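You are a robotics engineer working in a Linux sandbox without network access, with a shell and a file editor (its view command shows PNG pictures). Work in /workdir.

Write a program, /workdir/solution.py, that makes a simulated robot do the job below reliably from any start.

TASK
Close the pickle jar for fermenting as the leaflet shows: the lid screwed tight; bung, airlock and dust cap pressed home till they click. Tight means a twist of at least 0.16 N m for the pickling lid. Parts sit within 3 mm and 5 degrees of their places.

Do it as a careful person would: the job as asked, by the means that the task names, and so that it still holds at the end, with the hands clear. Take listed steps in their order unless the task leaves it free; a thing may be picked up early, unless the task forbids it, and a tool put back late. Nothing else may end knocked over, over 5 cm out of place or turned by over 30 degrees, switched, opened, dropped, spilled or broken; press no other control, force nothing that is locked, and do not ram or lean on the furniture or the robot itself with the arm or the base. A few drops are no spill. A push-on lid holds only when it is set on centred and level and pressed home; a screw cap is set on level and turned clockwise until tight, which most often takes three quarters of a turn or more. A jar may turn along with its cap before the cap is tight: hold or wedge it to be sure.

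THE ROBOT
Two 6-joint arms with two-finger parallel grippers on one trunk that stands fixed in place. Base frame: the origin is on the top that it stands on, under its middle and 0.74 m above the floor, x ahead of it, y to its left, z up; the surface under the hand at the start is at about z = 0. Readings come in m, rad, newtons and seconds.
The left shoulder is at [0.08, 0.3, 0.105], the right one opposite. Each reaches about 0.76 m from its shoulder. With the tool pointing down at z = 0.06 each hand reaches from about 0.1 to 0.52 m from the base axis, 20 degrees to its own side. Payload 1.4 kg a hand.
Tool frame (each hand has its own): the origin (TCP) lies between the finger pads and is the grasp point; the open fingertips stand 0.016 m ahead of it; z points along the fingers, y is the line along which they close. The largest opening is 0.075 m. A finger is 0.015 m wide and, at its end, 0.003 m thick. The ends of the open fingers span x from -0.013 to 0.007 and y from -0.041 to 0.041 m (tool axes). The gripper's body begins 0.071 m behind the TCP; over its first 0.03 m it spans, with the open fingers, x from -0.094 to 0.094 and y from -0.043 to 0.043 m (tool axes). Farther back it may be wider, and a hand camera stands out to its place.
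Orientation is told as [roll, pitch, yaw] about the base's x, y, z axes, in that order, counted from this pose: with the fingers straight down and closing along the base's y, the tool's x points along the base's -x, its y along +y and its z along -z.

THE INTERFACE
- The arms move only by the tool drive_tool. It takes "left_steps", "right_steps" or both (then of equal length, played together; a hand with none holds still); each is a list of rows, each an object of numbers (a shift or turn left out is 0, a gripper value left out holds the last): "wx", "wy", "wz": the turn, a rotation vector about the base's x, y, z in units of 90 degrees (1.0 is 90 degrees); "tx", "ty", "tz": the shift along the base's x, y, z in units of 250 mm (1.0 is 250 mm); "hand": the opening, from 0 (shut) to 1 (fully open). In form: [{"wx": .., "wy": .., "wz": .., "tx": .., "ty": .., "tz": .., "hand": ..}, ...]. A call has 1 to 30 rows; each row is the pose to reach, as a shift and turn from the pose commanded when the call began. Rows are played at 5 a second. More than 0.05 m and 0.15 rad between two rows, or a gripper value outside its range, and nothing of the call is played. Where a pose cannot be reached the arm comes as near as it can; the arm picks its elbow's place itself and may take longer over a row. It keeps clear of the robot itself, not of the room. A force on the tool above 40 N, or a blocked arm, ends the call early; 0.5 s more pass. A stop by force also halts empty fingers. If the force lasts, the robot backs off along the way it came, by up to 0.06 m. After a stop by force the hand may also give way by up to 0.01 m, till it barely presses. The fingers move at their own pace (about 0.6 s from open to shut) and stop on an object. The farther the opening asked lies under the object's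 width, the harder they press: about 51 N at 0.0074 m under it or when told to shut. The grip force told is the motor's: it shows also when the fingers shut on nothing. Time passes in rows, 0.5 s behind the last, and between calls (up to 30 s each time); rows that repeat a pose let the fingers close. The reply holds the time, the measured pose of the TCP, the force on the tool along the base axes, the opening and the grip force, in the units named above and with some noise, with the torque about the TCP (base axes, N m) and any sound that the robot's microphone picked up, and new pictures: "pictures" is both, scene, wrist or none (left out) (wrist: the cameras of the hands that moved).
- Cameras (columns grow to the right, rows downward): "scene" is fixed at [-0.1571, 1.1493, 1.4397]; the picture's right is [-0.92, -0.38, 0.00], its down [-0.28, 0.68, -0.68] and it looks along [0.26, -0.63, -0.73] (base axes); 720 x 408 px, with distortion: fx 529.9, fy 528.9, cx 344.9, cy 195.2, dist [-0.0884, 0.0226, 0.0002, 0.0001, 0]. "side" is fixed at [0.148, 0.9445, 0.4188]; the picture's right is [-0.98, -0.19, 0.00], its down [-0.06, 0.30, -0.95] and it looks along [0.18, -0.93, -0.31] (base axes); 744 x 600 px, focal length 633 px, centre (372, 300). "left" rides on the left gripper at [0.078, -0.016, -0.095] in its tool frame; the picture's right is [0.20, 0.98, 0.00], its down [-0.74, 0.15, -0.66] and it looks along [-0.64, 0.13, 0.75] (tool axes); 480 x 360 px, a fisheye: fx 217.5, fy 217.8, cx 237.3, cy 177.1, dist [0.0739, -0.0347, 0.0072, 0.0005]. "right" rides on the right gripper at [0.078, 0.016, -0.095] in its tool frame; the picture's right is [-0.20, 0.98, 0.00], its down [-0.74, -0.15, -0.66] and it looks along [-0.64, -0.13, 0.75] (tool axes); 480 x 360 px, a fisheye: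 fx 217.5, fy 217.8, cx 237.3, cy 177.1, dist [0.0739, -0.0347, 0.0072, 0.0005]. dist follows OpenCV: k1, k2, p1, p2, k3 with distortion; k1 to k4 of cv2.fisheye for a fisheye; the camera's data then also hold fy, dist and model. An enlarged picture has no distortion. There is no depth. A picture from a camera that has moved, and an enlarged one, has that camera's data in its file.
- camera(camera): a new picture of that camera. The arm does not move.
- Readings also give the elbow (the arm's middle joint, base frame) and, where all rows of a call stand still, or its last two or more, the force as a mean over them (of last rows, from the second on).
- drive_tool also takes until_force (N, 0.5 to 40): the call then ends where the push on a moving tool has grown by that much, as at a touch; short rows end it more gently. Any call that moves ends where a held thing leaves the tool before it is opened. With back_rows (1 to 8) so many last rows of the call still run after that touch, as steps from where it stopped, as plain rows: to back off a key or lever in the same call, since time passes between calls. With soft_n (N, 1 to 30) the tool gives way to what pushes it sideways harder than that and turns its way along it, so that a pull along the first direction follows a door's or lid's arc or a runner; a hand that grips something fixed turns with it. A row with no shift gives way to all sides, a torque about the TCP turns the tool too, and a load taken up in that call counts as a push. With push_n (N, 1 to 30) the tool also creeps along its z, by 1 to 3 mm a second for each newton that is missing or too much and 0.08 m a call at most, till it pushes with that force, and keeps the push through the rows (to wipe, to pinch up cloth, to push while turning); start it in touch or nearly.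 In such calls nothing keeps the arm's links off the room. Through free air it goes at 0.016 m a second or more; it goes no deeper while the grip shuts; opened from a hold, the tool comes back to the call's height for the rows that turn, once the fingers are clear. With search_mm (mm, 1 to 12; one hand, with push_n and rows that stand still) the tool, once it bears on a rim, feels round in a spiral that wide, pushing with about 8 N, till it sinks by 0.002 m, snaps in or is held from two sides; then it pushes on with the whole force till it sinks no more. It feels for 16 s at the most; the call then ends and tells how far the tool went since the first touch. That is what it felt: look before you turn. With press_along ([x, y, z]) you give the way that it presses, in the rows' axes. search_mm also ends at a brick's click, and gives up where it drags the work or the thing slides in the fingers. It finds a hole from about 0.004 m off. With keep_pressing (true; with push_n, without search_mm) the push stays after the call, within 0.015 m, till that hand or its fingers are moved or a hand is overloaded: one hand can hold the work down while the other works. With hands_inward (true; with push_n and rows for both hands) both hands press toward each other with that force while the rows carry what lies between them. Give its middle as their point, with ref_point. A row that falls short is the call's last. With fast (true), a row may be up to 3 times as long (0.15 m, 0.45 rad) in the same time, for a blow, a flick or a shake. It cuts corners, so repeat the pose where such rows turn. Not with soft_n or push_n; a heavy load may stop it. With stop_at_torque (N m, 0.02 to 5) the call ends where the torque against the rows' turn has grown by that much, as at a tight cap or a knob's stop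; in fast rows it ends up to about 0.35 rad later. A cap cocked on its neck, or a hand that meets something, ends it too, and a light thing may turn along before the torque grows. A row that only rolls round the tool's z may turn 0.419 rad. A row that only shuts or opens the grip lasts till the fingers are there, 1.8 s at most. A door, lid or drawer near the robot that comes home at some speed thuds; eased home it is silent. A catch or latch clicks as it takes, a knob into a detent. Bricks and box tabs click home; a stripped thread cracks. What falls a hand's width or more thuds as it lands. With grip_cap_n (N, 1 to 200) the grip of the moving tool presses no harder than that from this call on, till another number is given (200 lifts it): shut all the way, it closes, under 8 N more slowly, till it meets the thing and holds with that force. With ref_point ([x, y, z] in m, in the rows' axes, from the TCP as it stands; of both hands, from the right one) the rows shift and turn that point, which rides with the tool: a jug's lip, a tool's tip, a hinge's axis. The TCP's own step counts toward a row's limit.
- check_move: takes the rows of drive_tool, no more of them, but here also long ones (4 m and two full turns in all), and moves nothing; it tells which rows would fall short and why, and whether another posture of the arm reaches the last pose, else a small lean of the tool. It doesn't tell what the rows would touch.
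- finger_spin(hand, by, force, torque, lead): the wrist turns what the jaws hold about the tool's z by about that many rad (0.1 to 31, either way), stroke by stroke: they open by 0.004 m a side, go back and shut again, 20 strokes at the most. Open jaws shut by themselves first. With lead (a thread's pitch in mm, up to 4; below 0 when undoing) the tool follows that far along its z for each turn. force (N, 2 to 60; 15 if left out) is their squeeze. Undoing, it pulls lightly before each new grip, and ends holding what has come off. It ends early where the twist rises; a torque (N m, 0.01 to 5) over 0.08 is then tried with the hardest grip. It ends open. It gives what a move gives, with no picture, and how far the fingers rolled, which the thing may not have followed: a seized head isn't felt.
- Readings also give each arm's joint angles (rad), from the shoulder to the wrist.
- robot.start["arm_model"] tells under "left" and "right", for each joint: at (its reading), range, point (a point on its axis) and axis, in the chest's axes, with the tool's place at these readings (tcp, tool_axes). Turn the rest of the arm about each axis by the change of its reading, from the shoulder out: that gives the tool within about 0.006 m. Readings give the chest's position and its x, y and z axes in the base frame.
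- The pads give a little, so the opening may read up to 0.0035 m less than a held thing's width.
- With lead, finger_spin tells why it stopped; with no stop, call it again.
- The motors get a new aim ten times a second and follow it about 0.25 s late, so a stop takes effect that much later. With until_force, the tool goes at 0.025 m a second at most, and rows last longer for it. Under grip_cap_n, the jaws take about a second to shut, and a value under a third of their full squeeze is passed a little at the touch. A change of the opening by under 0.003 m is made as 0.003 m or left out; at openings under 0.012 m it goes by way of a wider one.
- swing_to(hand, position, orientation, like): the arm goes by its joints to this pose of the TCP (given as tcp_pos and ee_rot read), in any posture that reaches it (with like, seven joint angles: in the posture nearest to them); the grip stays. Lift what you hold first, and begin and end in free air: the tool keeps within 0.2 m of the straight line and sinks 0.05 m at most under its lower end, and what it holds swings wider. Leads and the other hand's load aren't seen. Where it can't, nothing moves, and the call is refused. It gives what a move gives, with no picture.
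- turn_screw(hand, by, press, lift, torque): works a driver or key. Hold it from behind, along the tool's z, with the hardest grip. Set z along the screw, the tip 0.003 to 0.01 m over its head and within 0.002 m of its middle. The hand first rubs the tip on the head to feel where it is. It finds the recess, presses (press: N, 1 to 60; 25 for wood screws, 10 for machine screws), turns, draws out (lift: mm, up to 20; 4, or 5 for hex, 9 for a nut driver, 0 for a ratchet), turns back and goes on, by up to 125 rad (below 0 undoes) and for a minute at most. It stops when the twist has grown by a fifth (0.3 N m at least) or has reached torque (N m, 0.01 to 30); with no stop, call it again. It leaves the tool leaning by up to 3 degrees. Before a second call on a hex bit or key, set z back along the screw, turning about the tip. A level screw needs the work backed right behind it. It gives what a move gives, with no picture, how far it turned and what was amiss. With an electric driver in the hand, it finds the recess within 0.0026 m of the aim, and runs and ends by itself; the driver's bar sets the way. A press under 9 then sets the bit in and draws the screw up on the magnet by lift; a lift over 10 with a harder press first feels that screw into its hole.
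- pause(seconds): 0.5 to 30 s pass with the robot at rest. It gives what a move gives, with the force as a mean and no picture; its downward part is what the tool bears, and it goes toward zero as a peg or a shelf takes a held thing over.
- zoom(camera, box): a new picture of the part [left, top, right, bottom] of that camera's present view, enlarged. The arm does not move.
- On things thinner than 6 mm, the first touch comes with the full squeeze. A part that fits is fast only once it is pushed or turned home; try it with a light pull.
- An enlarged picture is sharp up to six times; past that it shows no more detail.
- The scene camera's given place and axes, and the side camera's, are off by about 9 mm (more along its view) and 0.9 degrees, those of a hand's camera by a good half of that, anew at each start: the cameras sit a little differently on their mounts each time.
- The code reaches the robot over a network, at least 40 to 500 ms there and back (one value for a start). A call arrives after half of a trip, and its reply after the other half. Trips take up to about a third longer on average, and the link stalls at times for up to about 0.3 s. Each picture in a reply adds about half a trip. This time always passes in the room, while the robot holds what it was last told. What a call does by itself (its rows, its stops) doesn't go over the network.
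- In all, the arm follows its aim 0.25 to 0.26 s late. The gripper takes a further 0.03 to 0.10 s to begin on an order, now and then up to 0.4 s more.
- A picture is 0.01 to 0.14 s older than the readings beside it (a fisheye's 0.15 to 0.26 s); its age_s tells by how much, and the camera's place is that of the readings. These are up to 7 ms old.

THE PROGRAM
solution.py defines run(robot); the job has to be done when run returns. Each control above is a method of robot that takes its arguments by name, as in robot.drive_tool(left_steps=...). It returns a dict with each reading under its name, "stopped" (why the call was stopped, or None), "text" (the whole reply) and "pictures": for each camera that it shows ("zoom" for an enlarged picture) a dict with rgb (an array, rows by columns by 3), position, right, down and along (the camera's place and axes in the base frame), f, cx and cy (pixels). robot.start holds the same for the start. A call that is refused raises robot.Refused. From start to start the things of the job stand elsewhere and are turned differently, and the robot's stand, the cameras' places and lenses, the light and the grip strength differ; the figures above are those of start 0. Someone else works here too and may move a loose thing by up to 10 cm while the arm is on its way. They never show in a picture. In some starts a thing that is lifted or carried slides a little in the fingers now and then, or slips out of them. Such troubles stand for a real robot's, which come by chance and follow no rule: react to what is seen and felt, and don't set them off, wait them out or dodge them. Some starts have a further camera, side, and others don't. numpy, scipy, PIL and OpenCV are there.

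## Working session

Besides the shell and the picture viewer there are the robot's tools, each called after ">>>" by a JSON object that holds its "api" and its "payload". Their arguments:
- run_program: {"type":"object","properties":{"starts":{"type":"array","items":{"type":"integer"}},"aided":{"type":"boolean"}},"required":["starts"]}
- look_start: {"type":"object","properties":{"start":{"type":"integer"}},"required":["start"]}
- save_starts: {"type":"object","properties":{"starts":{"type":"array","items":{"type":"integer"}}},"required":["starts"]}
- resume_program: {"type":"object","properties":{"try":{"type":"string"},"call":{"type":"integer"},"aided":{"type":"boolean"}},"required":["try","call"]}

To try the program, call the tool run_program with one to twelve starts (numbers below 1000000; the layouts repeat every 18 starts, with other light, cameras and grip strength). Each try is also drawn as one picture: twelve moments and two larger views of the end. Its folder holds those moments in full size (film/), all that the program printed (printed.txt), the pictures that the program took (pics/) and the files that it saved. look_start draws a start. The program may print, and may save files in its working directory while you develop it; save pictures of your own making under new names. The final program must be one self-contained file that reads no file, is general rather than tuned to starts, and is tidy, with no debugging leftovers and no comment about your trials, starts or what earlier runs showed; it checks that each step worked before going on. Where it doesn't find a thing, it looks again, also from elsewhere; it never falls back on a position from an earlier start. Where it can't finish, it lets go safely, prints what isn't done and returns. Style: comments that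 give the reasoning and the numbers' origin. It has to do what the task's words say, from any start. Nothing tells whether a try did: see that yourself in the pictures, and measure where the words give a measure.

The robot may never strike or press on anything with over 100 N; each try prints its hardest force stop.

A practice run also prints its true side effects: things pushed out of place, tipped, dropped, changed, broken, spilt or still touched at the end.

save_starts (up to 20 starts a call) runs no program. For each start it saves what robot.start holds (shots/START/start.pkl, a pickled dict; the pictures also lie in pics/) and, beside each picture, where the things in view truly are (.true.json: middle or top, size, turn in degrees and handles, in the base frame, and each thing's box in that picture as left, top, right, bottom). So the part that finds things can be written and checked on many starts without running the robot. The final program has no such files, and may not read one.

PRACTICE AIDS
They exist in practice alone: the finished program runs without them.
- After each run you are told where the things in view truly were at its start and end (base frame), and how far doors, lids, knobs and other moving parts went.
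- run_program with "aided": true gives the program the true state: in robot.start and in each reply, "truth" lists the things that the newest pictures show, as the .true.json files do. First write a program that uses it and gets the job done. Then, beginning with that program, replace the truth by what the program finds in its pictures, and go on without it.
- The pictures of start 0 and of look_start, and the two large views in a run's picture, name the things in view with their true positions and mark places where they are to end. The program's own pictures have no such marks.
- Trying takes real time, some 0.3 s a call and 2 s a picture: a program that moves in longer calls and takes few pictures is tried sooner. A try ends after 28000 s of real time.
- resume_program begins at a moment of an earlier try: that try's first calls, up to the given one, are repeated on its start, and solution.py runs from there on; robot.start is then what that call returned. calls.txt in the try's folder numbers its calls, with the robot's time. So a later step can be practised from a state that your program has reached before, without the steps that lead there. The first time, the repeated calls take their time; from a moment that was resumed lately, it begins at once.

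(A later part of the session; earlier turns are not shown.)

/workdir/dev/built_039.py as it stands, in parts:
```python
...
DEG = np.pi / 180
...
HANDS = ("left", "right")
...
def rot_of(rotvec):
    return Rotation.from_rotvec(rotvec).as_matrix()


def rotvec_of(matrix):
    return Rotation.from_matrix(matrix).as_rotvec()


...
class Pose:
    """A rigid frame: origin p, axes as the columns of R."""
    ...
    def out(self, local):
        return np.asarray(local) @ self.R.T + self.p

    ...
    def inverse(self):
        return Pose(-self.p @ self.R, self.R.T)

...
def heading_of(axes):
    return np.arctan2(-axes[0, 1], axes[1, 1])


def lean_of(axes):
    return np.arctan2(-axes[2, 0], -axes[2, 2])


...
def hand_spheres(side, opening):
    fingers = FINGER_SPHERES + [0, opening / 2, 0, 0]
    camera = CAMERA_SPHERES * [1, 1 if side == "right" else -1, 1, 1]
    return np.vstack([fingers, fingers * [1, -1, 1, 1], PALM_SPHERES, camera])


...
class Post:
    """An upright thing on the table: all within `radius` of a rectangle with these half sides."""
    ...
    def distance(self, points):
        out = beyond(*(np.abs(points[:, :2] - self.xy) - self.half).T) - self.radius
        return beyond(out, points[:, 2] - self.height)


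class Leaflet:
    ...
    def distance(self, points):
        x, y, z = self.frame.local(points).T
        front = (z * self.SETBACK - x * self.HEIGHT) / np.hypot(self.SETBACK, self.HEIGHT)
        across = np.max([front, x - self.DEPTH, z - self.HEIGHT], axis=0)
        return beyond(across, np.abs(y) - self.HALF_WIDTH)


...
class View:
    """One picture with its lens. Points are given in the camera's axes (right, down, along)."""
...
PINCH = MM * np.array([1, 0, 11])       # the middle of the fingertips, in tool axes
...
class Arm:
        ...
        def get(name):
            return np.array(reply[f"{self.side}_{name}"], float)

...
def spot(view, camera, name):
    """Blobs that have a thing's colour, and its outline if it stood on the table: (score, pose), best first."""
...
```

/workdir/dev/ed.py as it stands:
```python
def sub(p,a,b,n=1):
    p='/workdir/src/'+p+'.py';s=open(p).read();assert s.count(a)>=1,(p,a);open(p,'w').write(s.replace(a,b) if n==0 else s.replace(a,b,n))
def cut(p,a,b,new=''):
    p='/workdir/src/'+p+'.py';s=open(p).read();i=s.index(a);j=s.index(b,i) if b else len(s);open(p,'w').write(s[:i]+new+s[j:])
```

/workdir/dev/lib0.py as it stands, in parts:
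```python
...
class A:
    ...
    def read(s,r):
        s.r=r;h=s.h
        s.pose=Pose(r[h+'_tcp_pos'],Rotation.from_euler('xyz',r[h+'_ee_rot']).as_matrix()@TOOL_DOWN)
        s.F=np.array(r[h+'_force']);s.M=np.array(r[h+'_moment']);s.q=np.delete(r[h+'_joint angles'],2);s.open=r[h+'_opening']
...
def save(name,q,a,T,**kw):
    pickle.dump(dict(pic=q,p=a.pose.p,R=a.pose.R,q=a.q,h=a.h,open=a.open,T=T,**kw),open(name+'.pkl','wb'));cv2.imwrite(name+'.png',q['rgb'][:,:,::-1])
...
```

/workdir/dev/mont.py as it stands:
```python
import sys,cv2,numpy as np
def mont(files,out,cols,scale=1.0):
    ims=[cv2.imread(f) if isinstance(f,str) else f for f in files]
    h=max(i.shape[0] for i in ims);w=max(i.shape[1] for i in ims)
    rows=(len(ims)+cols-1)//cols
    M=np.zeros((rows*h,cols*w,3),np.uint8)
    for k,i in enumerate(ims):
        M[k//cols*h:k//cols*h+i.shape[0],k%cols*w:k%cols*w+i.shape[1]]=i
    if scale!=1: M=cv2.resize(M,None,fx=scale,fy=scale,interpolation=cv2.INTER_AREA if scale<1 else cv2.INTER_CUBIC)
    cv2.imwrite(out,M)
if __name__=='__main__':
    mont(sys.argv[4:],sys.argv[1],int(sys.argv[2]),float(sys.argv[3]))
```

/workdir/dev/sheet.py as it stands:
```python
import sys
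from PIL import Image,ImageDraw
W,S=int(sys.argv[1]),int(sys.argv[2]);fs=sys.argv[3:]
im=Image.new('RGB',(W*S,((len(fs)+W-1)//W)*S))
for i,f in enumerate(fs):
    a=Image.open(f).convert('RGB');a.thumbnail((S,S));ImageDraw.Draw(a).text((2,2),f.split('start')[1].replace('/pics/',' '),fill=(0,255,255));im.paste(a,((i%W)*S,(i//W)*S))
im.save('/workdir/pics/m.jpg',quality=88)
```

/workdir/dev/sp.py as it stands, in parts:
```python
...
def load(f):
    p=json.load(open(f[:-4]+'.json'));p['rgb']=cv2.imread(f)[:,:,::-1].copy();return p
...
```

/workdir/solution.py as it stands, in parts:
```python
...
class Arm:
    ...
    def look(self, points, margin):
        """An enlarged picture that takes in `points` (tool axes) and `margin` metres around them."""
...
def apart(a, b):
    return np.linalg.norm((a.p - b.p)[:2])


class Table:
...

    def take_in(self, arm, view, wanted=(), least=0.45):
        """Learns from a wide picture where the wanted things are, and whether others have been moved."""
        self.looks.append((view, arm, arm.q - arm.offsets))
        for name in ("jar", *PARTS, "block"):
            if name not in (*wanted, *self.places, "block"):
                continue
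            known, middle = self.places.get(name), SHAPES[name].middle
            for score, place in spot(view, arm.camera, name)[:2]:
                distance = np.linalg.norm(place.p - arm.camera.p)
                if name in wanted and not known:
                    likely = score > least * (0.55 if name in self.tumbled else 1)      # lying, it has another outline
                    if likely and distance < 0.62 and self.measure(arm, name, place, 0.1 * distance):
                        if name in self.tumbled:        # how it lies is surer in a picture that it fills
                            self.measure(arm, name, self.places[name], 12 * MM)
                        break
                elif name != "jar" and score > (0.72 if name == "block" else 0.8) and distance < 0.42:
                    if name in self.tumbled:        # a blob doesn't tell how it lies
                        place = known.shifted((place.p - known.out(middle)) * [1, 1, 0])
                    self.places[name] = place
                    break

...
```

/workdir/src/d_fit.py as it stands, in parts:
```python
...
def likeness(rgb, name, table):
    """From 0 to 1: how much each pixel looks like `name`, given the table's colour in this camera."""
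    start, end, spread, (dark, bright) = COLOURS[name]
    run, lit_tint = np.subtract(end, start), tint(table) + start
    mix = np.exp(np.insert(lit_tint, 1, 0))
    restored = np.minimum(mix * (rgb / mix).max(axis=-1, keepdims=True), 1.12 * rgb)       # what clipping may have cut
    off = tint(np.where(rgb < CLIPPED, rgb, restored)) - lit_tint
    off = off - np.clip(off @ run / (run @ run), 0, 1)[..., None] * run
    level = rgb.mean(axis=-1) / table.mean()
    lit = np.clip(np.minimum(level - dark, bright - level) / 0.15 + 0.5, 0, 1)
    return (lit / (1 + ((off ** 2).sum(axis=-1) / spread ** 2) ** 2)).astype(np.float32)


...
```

View /workdir/pics/m.jpg

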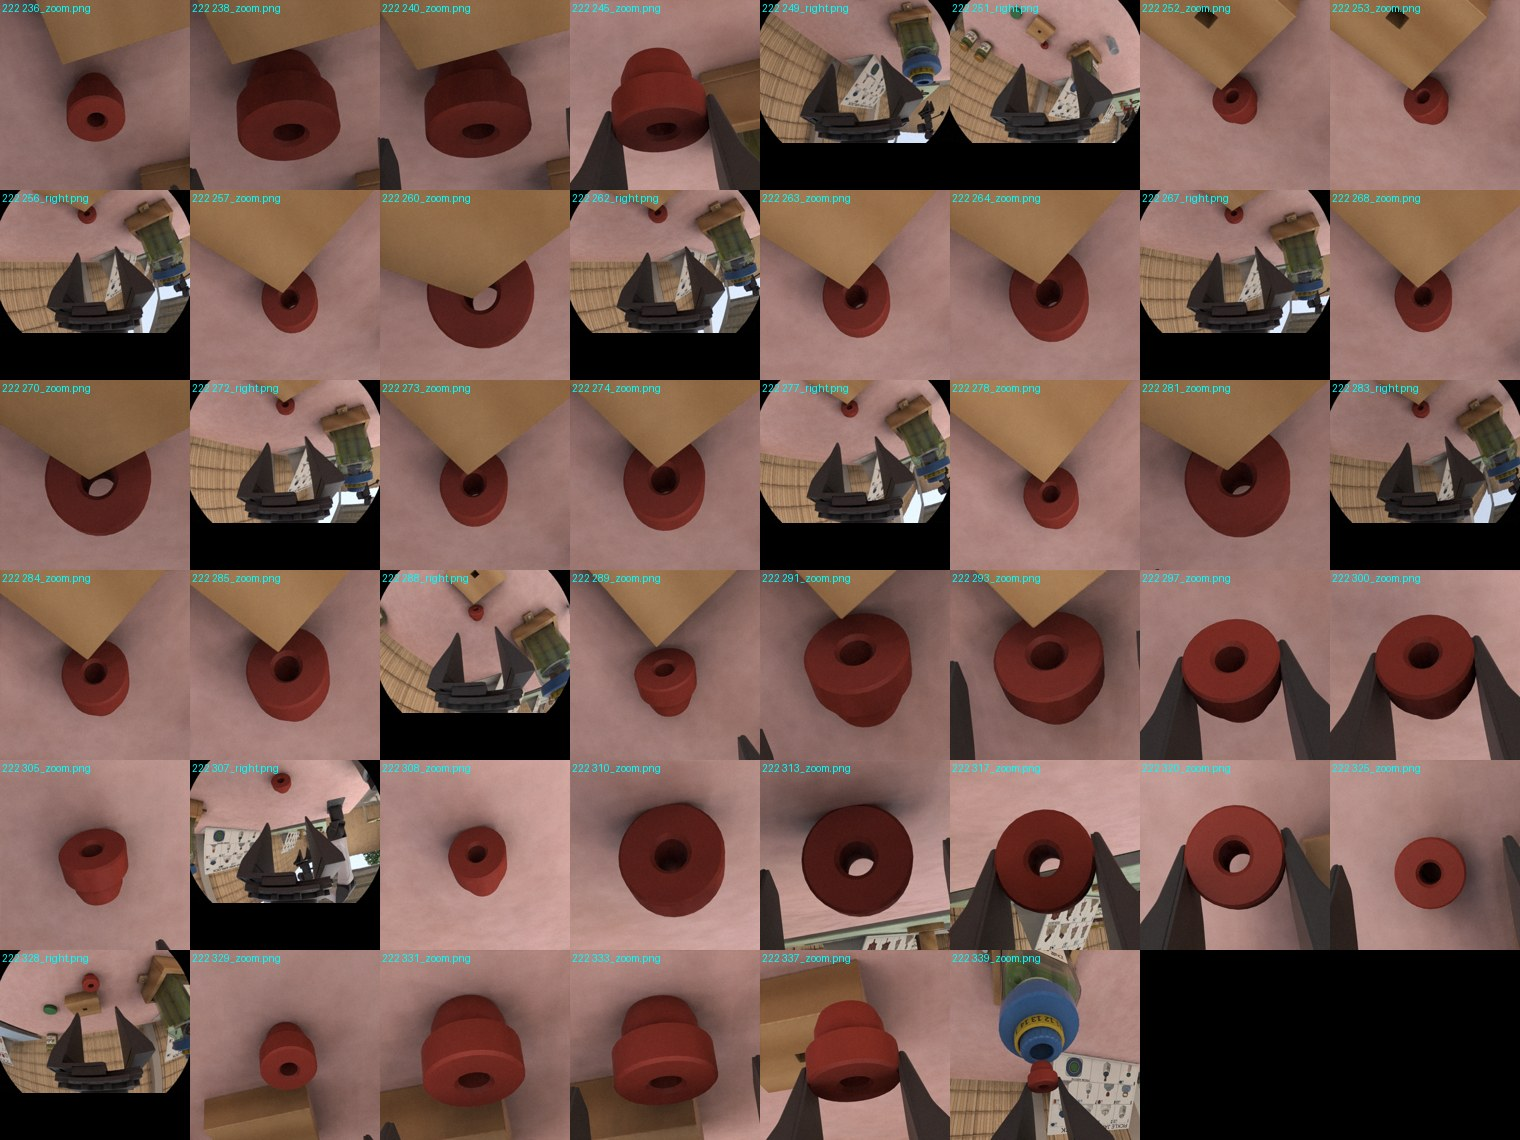

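```bash
cd /workdir && f="$(ls runs/039_start220/pics/*zoom.png | awk -F/ '{n=$4+0; if(n>=398&&n<=411)print}') $(ls runs/039_start225/pics/*zoom.png | awk -F/ '{n=$4+0; if(n>=88&&n<=122)print}')"; python dev/sheet.py 7 200 $f; echo "exec(open('/workdir/dev/h.py').read())" > solution.py; cat dev/S.sh dev/K.sh
```

```text
#!/bin/bash
# short log
W=${W:-190} dev/L.sh $1 $2 $3 "${4:-zzzz}|travel|update" | sed 's/ t=[0-9]* / /; s/ yaw [-0-9.]*>/>/g; s/\.0 / /g; s/\[0\.,0\.,0\.\]//g; s/{.grip_cap_n.: \([0-9]*\)}/cap\1/; s/{.until_force.: \([0-9]*\)}/uf\1/'
#!/bin/bash
for r in runs/$1*; do echo "== $r"; grep -E "${2:-INSPECT|JAM|RETAKE|DROPPED|NOT THERE|heard}" $r/log.txt | sed 's/ t=.*F \[/ F [/; s/ wob.*NOT THERE/ NOT THERE/; s/  */ /g; s/\[ /[/g; s/ yaw [-0-9.]*>/>/g' | cut -c1-150; tail -3 $r/printed.txt; done
```

View /workdir/pics/m.jpg

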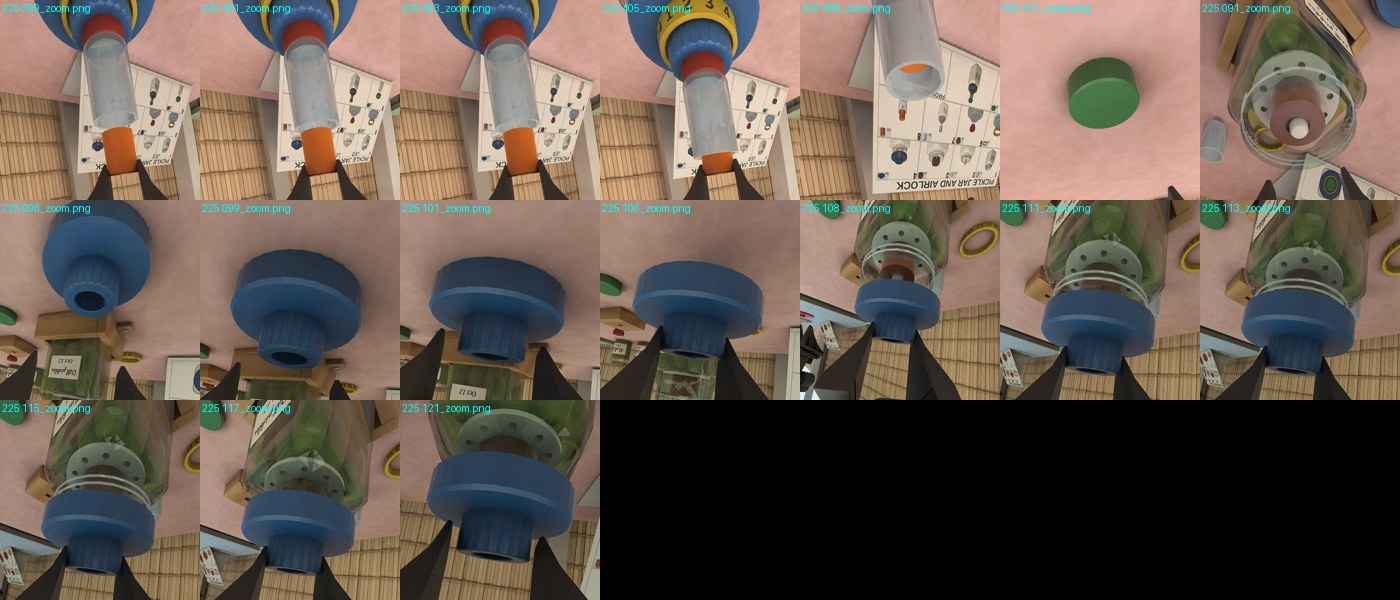

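>>> {"api": "run_program", "payload": {"starts": [222], "aided": true}}

```text
start 222: the program ran to its end; ended at 592 s after 341 calls; force stops 0; side effects: none; picture: runs/040_start222/film.png
truly, at the start (base frame, m): pressing disc middle [0.592, -0.085, 0.02], turned -69.0 degrees; stoneware weight middle [0.47, 0.273, 0.014], turned 162.0 degrees; day ring middle [0.37, 0.033, 0.006], turned 164.0 degrees; airlock bell middle [0.243, -0.392, 0.017], turned 141.0 degrees; pickling lid middle [0.429, 0.152, 0.021], turned -64.0 degrees; rubber bung middle [0.475, -0.263, 0.013], turned -121.0 degrees; airlock middle [0.266, -0.142, 0.038], turned -7.0 degrees; dust cap middle [0.445, -0.45, 0.007], turned 136.0 degrees; airlock block middle [0.44, -0.34, 0.014], turned -90.0 degrees; pickle jar middle [0.4, -0.12, 0.086], turned -90.0 degrees; pickling leaflet middle [0.692, 0.213, 0.133], turned -91.0 degrees
truly, at the end (base frame, m): pressing disc middle [0.4, -0.119, 0.14], turned -103.0 degrees; stoneware weight middle [0.4, -0.12, 0.139], turned 64.0 degrees; day ring middle [0.4, -0.119, 0.173], turned 152.0 degrees; airlock bell middle [0.401, -0.12, 0.23], turned -88.0 degrees; pickling lid middle [0.4, -0.12, 0.17], turned -178.0 degrees; rubber bung middle [0.4, -0.12, 0.19], turned -179.0 degrees; airlock middle [0.4, -0.12, 0.221], turned 4.0 degrees; dust cap middle [0.4, -0.12, 0.256], turned 104.0 degrees; airlock block middle [0.44, -0.34, 0.014], turned -90.0 degrees; pickle jar middle [0.4, -0.12, 0.086], turned -92.0 degrees
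The jar is closed: the lid is tight, and the bung, the airlock and the cap are home.
```

```bash
cd /workdir && cp dev/built_039.py solution.py; ls runs | tail -2; ls runs/040_start222; grep -h -E 'PLAN|DROPPED|SET DOWN|update block|NOT THERE' runs/040_start222/log.txt | cut -c1-200
```

```text
039_start227
040_start222
calls.txt
film
film.png
log.txt
o
pics
printed.txt
solution.py
state_111_lid_over.pkl
state_159_lid_done.pkl
state_178_ring_over.pkl
state_183_ring_done.pkl
state_19_survey.pkl
state_204_bung_over.pkl
state_225_bung_done.pkl
state_252_airlock_over.pkl
state_270_airlock_done.pkl
state_300_bell_over.pkl
state_305_bell_done.pkl
state_323_cap_over.pkl
state_340_cap_done.pkl
state_39_disc_over.pkl
state_50_disc_done.pkl
state_87_weight_over.pkl
state_94_weight_done.pkl
texts.txt
[9] update block 0.81 0.26 was False now [-7.7  0.1  0. ]
[19] update block 0.77 0.38 was [-7.7  0.1  0. ] now [-4.4  1.   0. ]
[19] PLAN disc 1.14 right lean 44 twist 40 direct 1.14
[50] PLAN weight 0.4 left lean 20 twist 0 direct -1.75 via [210. -20.   0.] tilt 0.0 lean 20.0
[66] SET DOWN [208.7 -19.7   3.2] [-0.2 -0.1 57.3]
[69] PLAN weight 1.4 right lean 20 twist 0 direct 1.4
[94] PLAN lid 1.4 right lean 40 twist 0 direct 1.4
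[159] PLAN ring 1.4 right lean 28 twist 0 direct 1.4
[183] PLAN bung 0.89 right lean 24 twist 80 direct 0.89
[225] PLAN airlock 1.36 right lean 36 twist 0 direct 1.36
[229] PLAN airlock 1.36 right lean 36 twist -20 direct 1.36
[270] PLAN bell 0.7 right lean 44 twist 82 direct 0.7
[274] measure bell sup 0.19 113 wob 0.51 moved [-37.2 -19.5   1.9] axis [-3.9 -6.8] err [ 7.6 18.4 -1. ] off [ 0.   0.2 -0.7  2.6 -1.4 -4.1]  NOT THERE
[278] PLAN bell 0.54 right lean 44 twist -72 direct 0.54
[305] PLAN cap 1.24 right lean 36 twist 81 direct 1.24
```

```bash
cd /workdir && ls runs/039_start222/film; python - <<'EOF'
import glob,json,pickle,numpy as np
from PIL import Image
exec(open('/workdir/dev/built_039.py').read())
fs=sorted(glob.glob('runs/039_start222/film/*.png'))
ims=[Image.open(f).convert('RGB') for f in fs[-6:]]
print(ims[0].size)
W,H=ims[0].size
c=[im.crop((int(W*.2),int(H*.35),int(W*.42),int(H*.7))).resize((320,290),Image.LANCZOS) for im in ims]
o=Image.new('RGB',(320*3,580))
for i,a in enumerate(c): o.paste(a,((i%3)*320,(i//3)*290))
o.save('pics/m.jpg')
j0=json.load(open('runs/039_start222/pics/000_right.json')) if glob.glob('runs/039_start222/pics/000_right.json') else None
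mount=Pose([0.078,0.016,-0.095],rot_of(rotvec_of(np.column_stack([[-0.20,0.98,0],[-0.74,-0.15,-0.66],[-0.64,-0.13,0.75]]))))
blk=Post([0.44,-0.34],0.0,0.028,(0.04,0.04))
for f in sorted(glob.glob('runs/039_start222/pics/*.json')):
    n=int(f.split('/')[-1].split('_')[0])
    if not 236<=n<=340: continue
    j=json.load(open(f)); cam=Pose(j['position'],rot_of(rotvec_of(np.column_stack([j['right'],j['down'],j['along']]))))
    t=cam@mount.inverse(); h=hand_spheres('right',0.057); d=blk.distance(t.out(h[:,:3]))-h[:,3]
    print(n,(t.out(PINCH)*1e3).round(),'lean',round(lean_of(t.R)/DEG),'head',round(heading_of(t.R)/DEG),'gap',round(d.min()*1e3),(h[d.argmin()]*1e3).round())
EOF
```

```text
00_0s.png
01_27s.png
02_66s.png
03_93s.png
04_155s.png
05_195s.png
06_277s.png
07_344s.png
08_501s.png
09_633s.png
10_821s.png
11_878s.png
(640, 400)
236 [ 470. -267.   84.] lean 23 head 83 gap 60 [ 4. 30. 12.  4.]
238 [ 476. -264.   39.] lean 23 head 81 gap 35 [ 3. 32.  3.  5.]
240 [ 475. -261.   27.] lean 23 head 81 gap 34 [ 2. 32. -8.  6.]
245 [ 468. -268.   78.] lean 23 head 81 gap 53 [  4. -30.  12.   4.]
249 [ 502. -232.  194.] lean 25 head 62 gap 171 [ 4. 30. 12.  4.]
251 [ 343. -335.  216.] lean 16 head 44 gap 191 [-2. 30. 12.  4.]
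252 [ 343. -335.  216.] lean 16 head 44 gap 191 [-2. 30. 12.  4.]
253 [ 343. -335.  217.] lean 16 head 44 gap 191 [-2. 30. 12.  4.]
256 [ 491. -282.   91.] lean 37 head 52 gap 63 [  4. -30.  12.   4.]
257 [ 491. -282.   91.] lean 37 head 52 gap 63 [  4. -30.  12.   4.]
260 [ 493. -283.   49.] lean 37 head 52 gap 35 [  4. -30.  12.   4.]
262 [ 495. -279.   90.] lean 37 head 52 gap 63 [  4. -30.  12.   4.]
263 [ 495. -279.   90.] lean 37 head 52 gap 63 [  4. -30.  12.   4.]
264 [ 495. -279.   90.] lean 37 head 52 gap 64 [  4. -30.  12.   4.]
267 [ 494. -279.   89.] lean 34 head 55 gap 64 [ 4. 30. 12.  4.]
268 [ 494. -279.   89.] lean 34 head 55 gap 64 [ 4. 30. 12.  4.]
270 [ 493. -282.   49.] lean 34 head 56 gap 34 [ 4. 30. 12.  4.]
272 [ 494. -280.   88.] lean 34 head 56 gap 62 [ 4. 30. 12.  4.]
273 [ 494. -280.   88.] lean 34 head 56 gap 62 [ 4. 30. 12.  4.]
274 [ 494. -280.   89.] lean 34 head 56 gap 63 [ 4. 30. 12.  4.]
277 [ 494. -280.   91.] lean 26 head 52 gap 65 [  4. -30.  12.   4.]
278 [ 494. -280.   91.] lean 26 head 52 gap 65 [  4. -30.  12.   4.]
281 [ 494. -280.   48.] lean 25 head 52 gap 36 [  4. -30.  12.   4.]
283 [ 496. -282.   89.] lean 25 head 52 gap 64 [  4. -30.  12.   4.]
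284 [ 496. -283.   89.] lean 25 head 52 gap 64 [  4. -30.  12.   4.]
285 [ 496. -283.   89.] lean 25 head 52 gap 64 [  4. -30.  12.   4.]
288 [ 491. -276.   90.] lean -1 head 55 gap 66 [ 4. 30. 12.  4.]
289 [ 491. -276.   90.] lean -1 head 55 gap 66 [ 4. 30. 12.  4.]
291 [ 491. -279.   50.] lean -2 head 55 gap 36 [ 4. 30. 12.  4.]
293 [ 491. -285.   19.] lean -2 head 55 gap 26 [ 4. 30. 12.  4.]
297 [ 491. -275.   89.] lean -1 head 55 gap 66 [ 4. 30. 12.  4.]
300 [172.  20.  56.] lean 19 head 66 gap 353 [ -3. -38. -38.  12.]
305 [171.  24.  83.] lean 19 head 66 gap 364 [ -3. -38. -38.  12.]
307 [173.  24.  93.] lean 44 head 67 gap 345 [ -5. -40. -54.  13.]
308 [173.  24.  93.] lean 44 head 67 gap 345 [ -5. -40. -54.  13.]
310 [173.  25.  54.] lean 45 head 67 gap 334 [ -5. -40. -54.  13.]
313 [172.  24.  25.] lean 45 head 68 gap 329 [-10. -27. -78.  20.]
317 [172.  23.  92.] lean 45 head 68 gap 343 [ -5. -40. -54.  13.]
320 [ 375. -301.   53.] lean -30 head -93 gap 17 [-2. 30. 12.  4.]
325 [ 379. -301.   83.] lean -30 head -93 gap 47 [-2. 30. 12.  4.]
328 [ 377. -301.   86.] lean 29 head -5 gap 57 [  4. -30.  12.   4.]
329 [ 377. -301.   86.] lean 29 head -5 gap 57 [  4. -30.  12.   4.]
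331 [ 381. -305.   43.] lean 30 head -5 gap 20 [ -2. -30.  12.   4.]
333 [ 380. -307.   29.] lean 30 head -5 gap 16 [ -2. -30.  12.   4.]
337 [ 379. -303.   85.] lean 30 head -5 gap 56 [  4. -30.  12.   4.]
339 [ 408. -117.  233.] lean 30 head 23 gap 250 [  4. -30.  12.   4.]
```

View /workdir/pics/m.jpg

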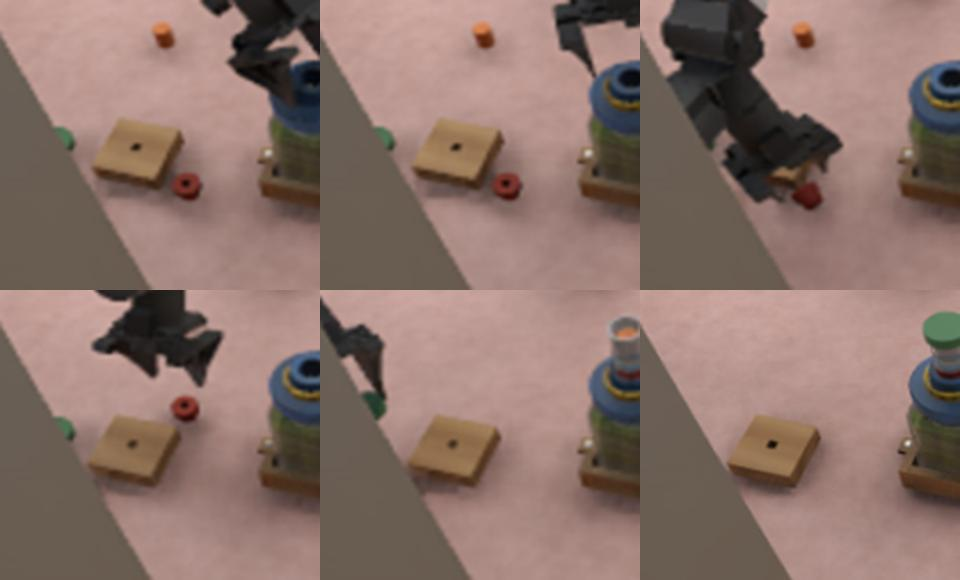

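```bash
cd /workdir && cat dev/sp.py; python dev/sp.py block runs/039_start222 2>&1 | cut -c1-200
```

```text
exec(open('/workdir/dev/h.py').read())
def load(f):
    p=json.load(open(f[:-4]+'.json'));p['rgb']=cv2.imread(f)[:,:,::-1].copy();return p
if __name__=='__main__':
  name=sys.argv[1]
  for run in sys.argv[2:]:
    for side in HANDS:
        table=View(load(f'runs/{run}/pics/000_{side}.png')).table
        for f in sorted(glob.glob(f'runs/{run}/pics/*_{side}.png')):
            v=View(load(f),table);print(f[-14:],table,[(round(s,2),np.round(p.p[:2]*1e3)) for s,p in spot(v,v.told,name)[:3]])
Traceback (most recent call last):
  File "/workdir/dev/sp.py", line 8, in <module>
    table=View(load(f'runs/{run}/pics/000_{side}.png')).table
               ~~~~^^^^^^^^^^^^^^^^^^^^^^^^^^^^^^^^^^^
  File "/workdir/dev/sp.py", line 3, in load
    p=json.load(open(f[:-4]+'.json'));p['rgb']=cv2.imread(f)[:,:,::-1].copy();return p
                ~~~~^^^^^^^^^^^^^^^^
FileNotFoundError: [Errno 2] No such file or directory: 'runs/runs/039_start222/pics/000_left.json'
```

```bash
cd /workdir && python dev/sp.py block 039_start222 2>&1 | sed 's/np.float64//g; s/array//g; s/np.float32//g' | sort | cut -c1-200
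```

```text
/000_right.png [198.9 156.6 150.8] [(0.83, ([ 445., -342.])), (0.46, ([ 410., -124.])), ((0.29), ([ 936., -353.]))]
/014_right.png [198.9 156.6 150.8] [(0.64, ([ 432., -346.])), (0.61, ([ 380., -119.])), (0.03, ([387.,  15.]))]
/021_right.png [198.9 156.6 150.8] [(0.81, ([ 458., -351.])), (0.23, ([ 448., -179.]))]
/026_right.png [198.9 156.6 150.8] [((0.21), ([1001.,  179.])), ((0.04), ([878., 128.])), ((0.02), ([ 838., -258.]))]
/089_right.png [198.9 156.6 150.8] [(0.52, ([ 383., -111.]))]
/095_right.png [198.9 156.6 150.8] [(0.54, ([ 377., -104.]))]
/101_right.png [198.9 156.6 150.8] [((0.03), ([333., -70.])), ((0.03), ([379., -54.]))]
/130_right.png [198.9 156.6 150.8] []
/211_right.png [198.9 156.6 150.8] [(0.45, ([395., -63.])), ((0.05), ([447., -87.])), ((0.01), ([ 457., -101.]))]
/235_right.png [198.9 156.6 150.8] [(0.28, ([ 437., -307.])), ((0.21), ([ 370., -118.])), ((0.05), ([ 452., -113.]))]
/249_right.png [198.9 156.6 150.8] [(0.43, ([ 403., -131.])), ((0.05), ([ 400., -182.])), ((0.01), ([ 446., -169.]))]
/251_right.png [198.9 156.6 150.8] [(0.82, ([ 448., -343.])), (0.62, ([ 403., -126.])), ((0.08), ([ 898., -320.]))]
/256_right.png [198.9 156.6 150.8] [(0.49, ([399., -94.])), ((0.26), ([ 923., -155.])), (0.21, ([ 469., -317.]))]
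/262_right.png [198.9 156.6 150.8] [(0.37, ([400., -91.])), ((0.22), ([ 918., -144.])), ((0.14), ([ 471., -313.]))]
/267_right.png [198.9 156.6 150.8] [(0.56, ([ 402., -102.])), (0.18, ([ 464., -303.])), ((0.07), ([ 396., -177.]))]
/272_right.png [198.9 156.6 150.8] [(0.44, ([399., -90.])), (0.2, ([ 461., -301.])), ((0.07), ([ 396., -171.]))]
/277_right.png [198.9 156.6 150.8] [(0.44, ([ 402., -108.])), ((0.23), ([ 462., -316.])), ((0.21), ([ 976., -205.]))]
/283_right.png [198.9 156.6 150.8] [(0.44, ([ 398., -101.])), ((0.24), ([ 959., -213.])), ((0.21), ([ 462., -317.]))]
/288_right.png [198.9 156.6 150.8] [(0.74, ([ 407., -144.])), (0.41, ([ 445., -325.])), ((0.04), ([ 888., -558.]))]
/307_right.png [198.9 156.6 150.8] [(0.33, ([375., -71.]))]
/328_right.png [198.9 156.6 150.8] [(0.84, ([ 470., -346.])), ((0.47), ([ 416., -128.])), ((0.05), ([ 414., -184.]))]
/368_right.png [198.9 156.6 150.8] [(0.59, ([ 459., -350.])), (0.53, ([ 415., -123.])), ((0.07), ([374., -53.]))]
/406_right.png [198.9 156.6 150.8] [(0.46, ([ 432., -349.])), ((0.46), ([ 416., -156.])), ((0.06), ([396., -11.]))]
/432_right.png [198.9 156.6 150.8] [(0.56, ([ 458., -310.])), ((0.35), ([430., -64.])), ((0.21), ([ 956., -257.]))]
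s/000_left.png [147.9 118.5 110.2] [((0.3), ([511., 518.])), ((0.05), ([429., 838.])), ((0.03), ([943., 527.]))]
s/018_left.png [147.9 118.5 110.2] [(0.54, ([ 392., -125.])), ((0.41), ([426., 531.])), ((0.03), ([ 325., -118.]))]
s/065_left.png [147.9 118.5 110.2] [((0.04), ([655., 525.])), ((0.01), ([519., 509.]))]
```

```bash
cd /workdir && for r in runs/03[678]_*; do echo $r $(grep -c 'update block' $r/log.txt) $(grep 'SURVEY' $r/log.txt | grep -c block) $(grep 'update block' $r/log.txt | sed 's/.*now//' | tr -d '[]' | awk '{d=sqrt($1*$1+$2*$2); printf "%d ", d}'); done
```

```text
runs/036_start101 2 1 8 11
runs/036_start103 3 1 3 2 10
runs/036_start115 1 0 31
runs/036_start119 1 0 14
runs/036_start125 3 1 9 6 11
runs/036_start141 2 1 9 6
runs/036_start145 2 1 5 8
runs/036_start170 5 1 9 5 10 21 22
runs/037_start109 3 1 5 2 10
runs/037_start132 5 1 6 6 4 9 5
runs/037_start139 7 1 3 3 12 9 6 15 11
runs/037_start140 3 1 5 10 9
runs/038_start111 5 1 6 4 2 7 27
runs/038_start112 2 1 19 14
runs/038_start113 2 1 0 25
runs/038_start117 1 0 33
runs/038_start118 1 1 11
runs/038_start136 3 1 10 42 10
runs/038_start138 1 1 4
runs/038_start157 3 1 3 4 6
runs/038_start158 2 1 5 6
runs/038_start165 4 1 5 7 7 22
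runs/038_start166 1 1 20
runs/038_start173 0 0
```

```bash
cd /workdir && cat > /tmp/blk.py <<'EOF'
import glob,json,sys,os
exec(open('/workdir/dev/built_039.py').read())
def load(f):
    p=json.load(open(f[:-4]+'.json'));p['rgb']=cv2.imread(f)[:,:,::-1].copy();return p
# true jar per layout from saved starts
jars={}
for d in glob.glob('/workdir/shots/*'):
    s=int(os.path.basename(d))
    for f in glob.glob(d+'/pics/*.true.json'):
        t=json.load(open(f)); t=t if isinstance(t,list) else t.get('things',t)
        for x in t:
            if x.get('name')=='pickle jar': jars[s%18]=np.array(x['middle'][:2])
print(len(jars))
def one(run):
    s=int(run.split('start')[1]);jar=jars[s%18];blk=jar+[0.04,-0.22];out=[]
    for side in HANDS:
        table=View(load(f'{run}/pics/000_{side}.png')).table
        for f in sorted(glob.glob(f'{run}/pics/*_{side}.png')):
            v=View(load(f),table)
            for sc,p in spot(v,v.told,'block')[:2]:
                d=np.linalg.norm(p.p-v.told.p)
                if sc>0.4 and d<0.55: out.append((int(os.path.basename(f)[:3]),sc,d,np.linalg.norm(p.p[:2]-blk),np.linalg.norm(p.p[:2]-jar)))
    return run,sorted(out)
from multiprocessing import Pool
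with Pool(8) as P: R=P.map(one,sorted(glob.glob('/workdir/runs/03[6789]_*')))
for run,o in R:
    print(run[-12:],'true:',' '.join(f'{n}:{sc:.2f}/{d:.2f}/{e*1e3:.0f}' for n,sc,d,e,j in o if e<0.09)[:90],'| false:',' '.join(f'{n}:{sc:.2f}/{d:.2f}/j{j*1e3:.0f}' for n,sc,d,e,j in o if e>=0.09 and j>0.06))
EOF
python /tmp/blk.py
```

```text
Traceback (most recent call last):
  File "/tmp/blk.py", line 12, in <module>
    if x.get('name')=='pickle jar': jars[s%18]=np.array(x['middle'][:2])
                                                        ~^^^^^^^^^^
KeyError: 'middle'
```

```bash
cd /workdir && head -c 500 $(ls shots/100/pics/*.true.json | head -1)
```

```text
{"time_s": 0.0, "things": [{"name": "pressing disc", "centre": [0.389, 0.232, 0.02], "size": [0.072, 0.072, 0.04], "yaw": 86.0, "tilt": 0, "foot_top_z": [0.0, 0.04], "box": [147, 38, 218, 108]}, {"name": "stoneware weight", "centre": [0.477, 0.094, 0.014], "size": [0.042, 0.04, 0.028], "yaw": -65.0, "tilt": 0, "foot_top_z": [0.0, 0.028], "box": [64, 114, 103, 156]}, {"name": "day ring", "centre": [0.339, 0.096, 0.006], "size": [0.058, 0.057, 0.012], "yaw": -57.0, "tilt": 0, "foot_top_z": [0.0, 0
```

```bash
cd /workdir && sed -i "s/x\['middle'\]/x['centre']/" /tmp/blk.py && python /tmp/blk.py
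```

```text
18
036_start101 true: 0:0.67/0.36/20 12:0.57/0.49/31 17:0.78/0.42/41 34:0.80/0.43/25 76:0.40/0.39/88 273:0.78/0. | false: 231:0.44/0.44/j285
036_start103 true: 0:0.85/0.26/8 209:0.86/0.30/31 334:0.88/0.24/5 | false: 
036_start115 true: 0:0.56/0.23/2 291:0.71/0.29/82 | false: 315:0.47/0.22/j75
036_start119 true: 0:0.55/0.37/33 10:0.80/0.49/26 17:0.78/0.47/47 20:0.64/0.40/42 33:0.76/0.53/59 75:0.76/0.3 | false: 86:0.73/0.46/j307
036_start125 true: 0:0.76/0.26/9 25:0.79/0.39/21 73:0.65/0.39/66 205:0.52/0.25/15 247:0.54/0.43/63 317:0.68/0 | false: 21:0.53/0.52/j63 31:0.49/0.50/j141
036_start141 true: 0:0.84/0.27/12 13:0.63/0.54/23 199:0.83/0.26/32 282:0.52/0.25/18 | false: 243:0.64/0.54/j345 282:0.51/0.36/j68
036_start145 true: 0:0.43/0.37/30 22:0.82/0.38/12 40:0.47/0.36/19 43:0.79/0.37/23 82:0.55/0.19/21 368:0.53/0. | false: 
036_start170 true: 0:0.81/0.26/3 14:0.61/0.52/43 21:0.86/0.35/21 29:0.83/0.36/19 219:0.46/0.24/53 302:0.84/0. | false: 
037_start109 true: 0:0.46/0.37/23 23:0.82/0.37/7 34:0.46/0.35/16 45:0.82/0.37/15 84:0.62/0.28/24 235:0.66/0.4 | false: 
037_start132 true: 0:0.82/0.27/12 16:0.63/0.54/17 22:0.83/0.40/18 249:0.84/0.36/17 318:0.59/0.39/15 335:0.64/ | false: 22:0.49/0.49/j62
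037_start139 true: 0:0.83/0.26/2 208:0.84/0.30/26 232:0.79/0.43/40 236:0.83/0.35/11 341:0.83/0.35/11 480:0.76 | false: 454:0.51/0.39/j92
037_start140 true: 0:0.82/0.26/4 21:0.79/0.39/6 67:0.59/0.29/20 429:0.40/0.42/63 491:0.78/0.37/7 | false: 18:0.40/0.45/j652
038_start111 true: 0:0.83/0.24/1 18:0.85/0.37/8 29:0.82/0.34/5 38:0.62/0.33/6 299:0.58/0.24/25 324:0.84/0.26/ | false: 21:0.56/0.44/j83 214:0.67/0.54/j379
038_start112 true: 0:0.81/0.26/5 300:0.77/0.24/44 330:0.44/0.32/56 346:0.83/0.39/29 351:0.55/0.26/16 | false: 74:0.42/0.36/j66
038_start113 true: 0:0.83/0.24/7 13:0.81/0.48/20 236:0.68/0.32/18 278:0.76/0.27/19 | false: 
038_start117 true: 0:0.53/0.23/8 12:0.77/0.44/11 324:0.77/0.29/20 | false: 298:0.67/0.51/j378
038_start118 true: 0:0.80/0.26/4 95:0.52/0.53/12 260:0.66/0.36/16 303:0.64/0.23/8 | false: 
038_start136 true: 0:0.78/0.26/11 14:0.62/0.53/21 101:0.53/0.52/13 245:0.65/0.36/20 286:0.68/0.21/12 | false: 0:0.47/0.34/j61
038_start138 true: 23:0.81/0.40/7 216:0.42/0.51/29 | false: 
038_start157 true: 0:0.83/0.25/10 215:0.86/0.28/9 321:0.66/0.22/20 | false: 102:0.41/0.37/j77
038_start158 true: 0:0.78/0.26/6 18:0.78/0.38/2 307:0.46/0.34/9 | false: 
038_start165 true: 0:0.83/0.24/7 11:0.81/0.50/7 19:0.83/0.35/14 28:0.84/0.32/12 106:0.58/0.43/80 363:0.67/0.2 | false: 21:0.43/0.44/j77 278:0.69/0.49/j341
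038_start166 true: 0:0.82/0.26/4 289:0.60/0.24/45 315:0.47/0.30/39 | false: 55:0.48/0.37/j74
038_start173 true: 0:0.52/0.36/18 11:0.68/0.49/23 16:0.79/0.45/47 20:0.62/0.40/35 250:0.74/0.33/45 | false: 27:0.42/0.35/j74 107:0.51/0.25/j67
039_start216 true: 0:0.84/0.24/10 12:0.70/0.46/11 254:0.67/0.36/32 320:0.56/0.27/66 | false: 254:0.46/0.50/j62
039_start217 true: 0:0.57/0.37/18 23:0.82/0.37/6 65:0.64/0.28/25 354:0.43/0.36/13 389:0.51/0.36/9 | false: 
039_start218 true: 0:0.80/0.26/4 18:0.83/0.36/9 | false: 
039_start219 true: 0:0.82/0.24/8 19:0.82/0.35/13 28:0.82/0.38/16 37:0.82/0.34/7 318:0.88/0.24/25 330:0.64/0.2 | false: 233:0.64/0.55/j397
039_start220 true: 0:0.84/0.26/11 14:0.84/0.54/48 385:0.56/0.21/36 410:0.52/0.33/66 426:0.83/0.40/26 430:0.56 | false: 
039_start221 true: 0:0.82/0.24/4 12:0.82/0.49/29 286:0.73/0.28/41 | false: 
039_start222 true: 0:0.83/0.26/5 14:0.64/0.54/10 21:0.81/0.39/21 251:0.82/0.36/9 288:0.41/0.20/16 328:0.84/0. | false: 18:0.41/0.47/j652
039_start223 true: 0:0.81/0.23/13 | false: 295:0.67/0.30/j306 319:0.48/0.22/j80
039_start224 true: 0:0.80/0.26/7 187:0.54/0.24/39 250:0.56/0.29/21 296:0.86/0.24/24 321:0.81/0.27/1 | false: 
039_start225 true: 0:0.55/0.23/4 10:0.82/0.45/16 313:0.76/0.30/29 | false: 287:0.65/0.54/j410
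039_start226 true: 0:0.76/0.26/14 254:0.62/0.37/22 298:0.64/0.22/13 | false: 0:0.50/0.34/j61
039_start227 true: 0:0.68/0.36/23 12:0.78/0.49/37 19:0.83/0.46/58 29:0.82/0.43/9 71:0.50/0.36/71 248:0.80/0.3 | false: 204:0.50/0.37/j64
```

```bash
cd /workdir && cat > /tmp/e.py <<'EOF'
exec(open('/workdir/dev/ed.py').read())
sub('g_table','''                elif name != "jar" and score > (0.72 if name == "block" else 0.8) and distance < 0.42:''',
'''                elif distance < 0.42 and self.is_plain(name, score, place):''')
sub('g_table','''    def take_in(self''','''    def is_plain(self, name, score, place):
        """Whether a blob is good enough to note a thing's place without a close look."""
        if name != "block":
            return name != "jar" and score > 0.8
        # A poor sighting of the block is better than none, but the jar's tray is of the same wood.
        is_tray = "jar" in self.places and apart(place, self.places["jar"]) < 0.095
        return score > (0.72 if name in self.places else 0.5) and not is_tray

    def take_in(self''')
EOF
python /tmp/e.py; cat dev/drop.py; cat runs/037_start109/solution.py; cat dev/h.py
```

```text
# practice only: lets each listed part go once in mid-carry
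def with_drops(names,seed,lo=.1,hi=1.):
    def run(robot):
        robot=Proxy(robot);job=Job(robot);todo=set(names)
        rnd=np.random.default_rng([seed,int(robot.start['pictures']['left']['rgb'].sum())]);carry,fast=Job.carry_to_jar,Job.make_fast
        def drop(self,arm):
            todo.remove(arm.part.name);how=HANDLING[arm.part.name]
            way=arm.way_to(arm.kinematics.joints(self.holding(arm,self.jar.p*[1,1,0]+how.arrival*UP,arm.bearing(self.jar.p))),self.table.obstacles(),0)
            k=max(int(len(way)*rnd.uniform(lo,hi)),1);poses=[arm.kinematics.tool(q-arm.offsets) for q in (way+way[-1:])[:k+2]]
            if len(poses)>25: arm.drive(poses[:-20]);poses=poses[-20:]
            rows=arm.rows(poses)
            for r in rows[arm.side+'_steps'][-2:]: r['hand']=min((arm.opening+.008)/WIDEST,1)
            r=robot.drive_tool(**rows);arm.take(r);arm.aim=arm.read if r['stopped'] else poses[-1];arm.grip(0)
        def carry2(self,arm):
            if arm.part.name in todo: drop(self,arm)
            carry(self,arm)
        def dry(self,arm):
            if arm.part.name in todo: drop(self,arm)
            note('RECOVERED',arm.part.name)
            p=arm.tool@arm.held;self.set_down(Stance(1,arm,arm.tool.shifted(-p.p[2]*UP),ORIGIN.shifted(p.p*[1,1,0])))
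        Job.carry_to_jar=carry2
        job.survey();keep(job,'survey')
        for name in PARTS:
            try: job.fit(name)
            except (Failed,robot.Refused) as e:
                print(name,'FAILED',e);note('FAILED',name,e);Job.make_fast=dry;job.finish()
        job.finish()
    return run
exec(open('/workdir/dev/h.py').read());exec(open('/workdir/dev/drop.py').read())
run=with_drops(['airlock','bell','cap','bung'],1)
# practice harness: logs calls, saves overlays
import sys,pickle,os,time,glob,json
sys.path.insert(0,'/workdir/dev')
for f_ in sorted(glob.glob('/workdir/src/*.py')): exec(compile(open(f_).read(),f_,'exec'))
from mont import mont
np.set_printoptions(precision=1,suppress=True,linewidth=250)
NAMES={'pressing disc':'disc','stoneware weight':'weight','day ring':'ring','airlock bell':'bell','pickling lid':'lid','rubber bung':'bung','airlock':'airlock','dust cap':'cap','airlock block':'block','pickle jar':'jar','pickling leaflet':'leaflet','canning jar':'can'}
def truth(r): return {NAMES.get(t['name'],t['name']):t for t in r.get('truth') or []}
class Dev: item=None;calls=0;T={};fresh={};pic=None;n=0;log=None;t=0
def note(*a):
    if Dev.log is None: return
    print(f'[{Dev.calls}]',*[round(float(x),2) if isinstance(x,(float,np.floating)) else x for x in a],file=Dev.log,flush=True)
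def tr(*names):
    o=[]
    for n in names:
        if n in Dev.fresh:
            t=Dev.fresh[n];c=np.array(t['centre'])-(np.r_[Dev.T['jar']['centre'][:2],0] if 'jar' in Dev.T and n!='jar' else 0)
            o.append(f"<{n} {np.round(c*1e3).astype(int)} tilt {t['tilt']} yaw {t['yaw']}>")
    return ' '.join(o)
def overlay(v,items,up=1,text=''):
    im=cv2.resize(v.rgb[:,:,::-1].astype('u1'),None,fx=up,fy=up,interpolation=cv2.INTER_CUBIC)
    for model,pose,screens in items:
        e,px,n=drawn(v,model,pose,screens)
        if len(px)==0: continue
        off,cl=edge_offsets(v,e,px,n,2.0)
        for p,o,c in zip(px,off,cl):
            cv2.circle(im,tuple(int(x) for x in np.round(((p+.5)*up-.5)*16)),14,(0,255,0) if abs(o)<1 and c>.3 else (0,0,255),-1,cv2.LINE_AA,4)
    if v.size[0]==480: im=im[::-1,::-1].copy()
    cv2.putText(im,text,(3,16),0,.55,(0,0,0),3);cv2.putText(im,text,(3,16),0,.55,(255,255,255),1)
    return im
def show(v,items,tag,arm=None,**kw):
    if arm: kw.update(mount=(arm.mount.p,arm.mount.R),opening=arm.opening,side=arm.side,q=arm.q-arm.offsets,offsets=arm.offsets)
    if Dev.log is None: return
    os.makedirs('o',exist_ok=True);name=f'o/{Dev.calls:03d}_{tag}'
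    cv2.imwrite(name+'.jpg',overlay(v,items,text=f'{Dev.calls} {tag}'),[1,92])
    pickle.dump(dict(pic=Dev.pic,table=v.table,T=dict(Dev.T),fresh=Dev.fresh,poses=[(getattr(m,'name',''),p.p,p.R) for m,p,_ in items],**kw),open(name+'.pkl','wb'))
class Proxy:
    def __init__(s,robot):
        s.r=robot;s.start=robot.start;s.Refused=robot.Refused;Dev.T.update(truth(robot.start));Dev.log=open('log.txt','w')
    def __getattr__(s,name):
        def call(**kw):
            r=getattr(s.r,name)(**kw);Dev.calls+=1;Dev.t=r.get('t',Dev.t)
            if r.get('pictures'):
                Dev.fresh=truth(r);Dev.T.update(Dev.fresh);Dev.pic=list(r['pictures'].values())[0]
            if name in('drive_tool',):
                h='left' if 'left_steps' in kw else 'right';rows=kw[h+'_steps'];l=rows[-1]
                ex={k:v for k,v in r.items() if k not in('stopped','text','truth','pictures','t') and not k.startswith(('left_','right_','chest','head')) and 'joints allow' not in k}
                ex.update({k:v for k,v in r.items() if k.startswith(h) and k[len(h)+1:] not in('tcp_pos','ee_rot','force','moment','opening','grip_force','joint angles','elbow','mean force') and 'joints allow' not in k})
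                f=lambda x,n=1:np.array2string(np.round(np.array(x,float),n),precision=n,separator=',').replace(' ','')
                note(f"   t={r['t']:.0f} {h[0]} {len(rows)}r",f([l[k]*250 for k in('tx','ty','tz')]),f([l[k]*90 for k in('wx','wy','wz')]),{k:v for k,v in kw.items() if 'steps' not in k} or '','->',f(np.array(r[h+'_tcp_pos'])*1e3),'F',f(r[h+'_force']),'M',f(r[h+'_moment'],2),'o',round(r[h+'_opening']*1e3,1),r[h+'_grip_force'],(r['stopped'] or '')[:90],{k:str(v)[:100] for k,v in ex.items() if not k.startswith('stopped')} or '')
                if len(kw)>1 or r['stopped']: print(Dev.calls,r['text'],file=open('texts.txt','a'))
            return r
        return call
def true_obstacles(skip=()):
    o=[]
    for n,t in Dev.T.items():
        c=np.array(t['centre'])
        if n in skip: continue
        if n=='leaflet':
            h=np.radians(t['yaw']+90);o.append(Leaflet(c[:2]-.0965*np.array([np.cos(h),np.sin(h)]),h))
        elif n=='jar': o+=[Post(c,.042,.165),Post(c,.015,.135,(.031,.031)),Post(c,0,.04,(.059,.059)),Post(c,0,.012,(.013,.082))]
        else: o.append(Post(c,t['size'][0]/2*(1.4 if n=='block' else 1),t['foot_top_z'][1]))
    return o
def keep(job,tag):
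    P_(open(f'state_{Dev.calls}_{tag}.pkl','wb')).dump(dict(job=job,T=Dev.T,calls=Dev.calls));note('STATE',tag)
class P_(pickle.Pickler):
    def persistent_id(s,o):
        if isinstance(o,Proxy): return '@robot'
        if isinstance(o,list) and o and isinstance(o[0],tuple) and isinstance(o[0][0],View): return '@looks'
        return o.__name__ if isinstance(o,type) and globals().get(o.__name__) is o else None
class U_(pickle.Unpickler):
    def persistent_load(s,n): return Dev.robot if n=='@robot' else [] if n=='@looks' else globals()[n]
def restore(robot,path):
    Dev.robot=robot;st=U_(open(glob.glob('/workdir/runs/'+path)[0],'rb')).load();Dev.T.update(st['T']);Dev.calls=st['calls'];return st['job']
def leaflet_err(L):
    if 'leaflet' not in Dev.T or not L: return L and L.frame.p
    t=Dev.T['leaflet'];h=np.radians(t['yaw']+90);c=np.array(t['centre'][:2])-.0965*np.array([np.cos(h),np.sin(h)])
    return np.round((L.frame.p[:2]-c)*1e3),round((rotvec_of(L.frame.R)[2]-h)/DEG)
def err(n,pose):
    if n not in Dev.T: return np.round(pose.p*1e3,1)
    return np.round((pose.p-np.r_[Dev.T[n]['centre'][:2],0])*1e3,1)
```

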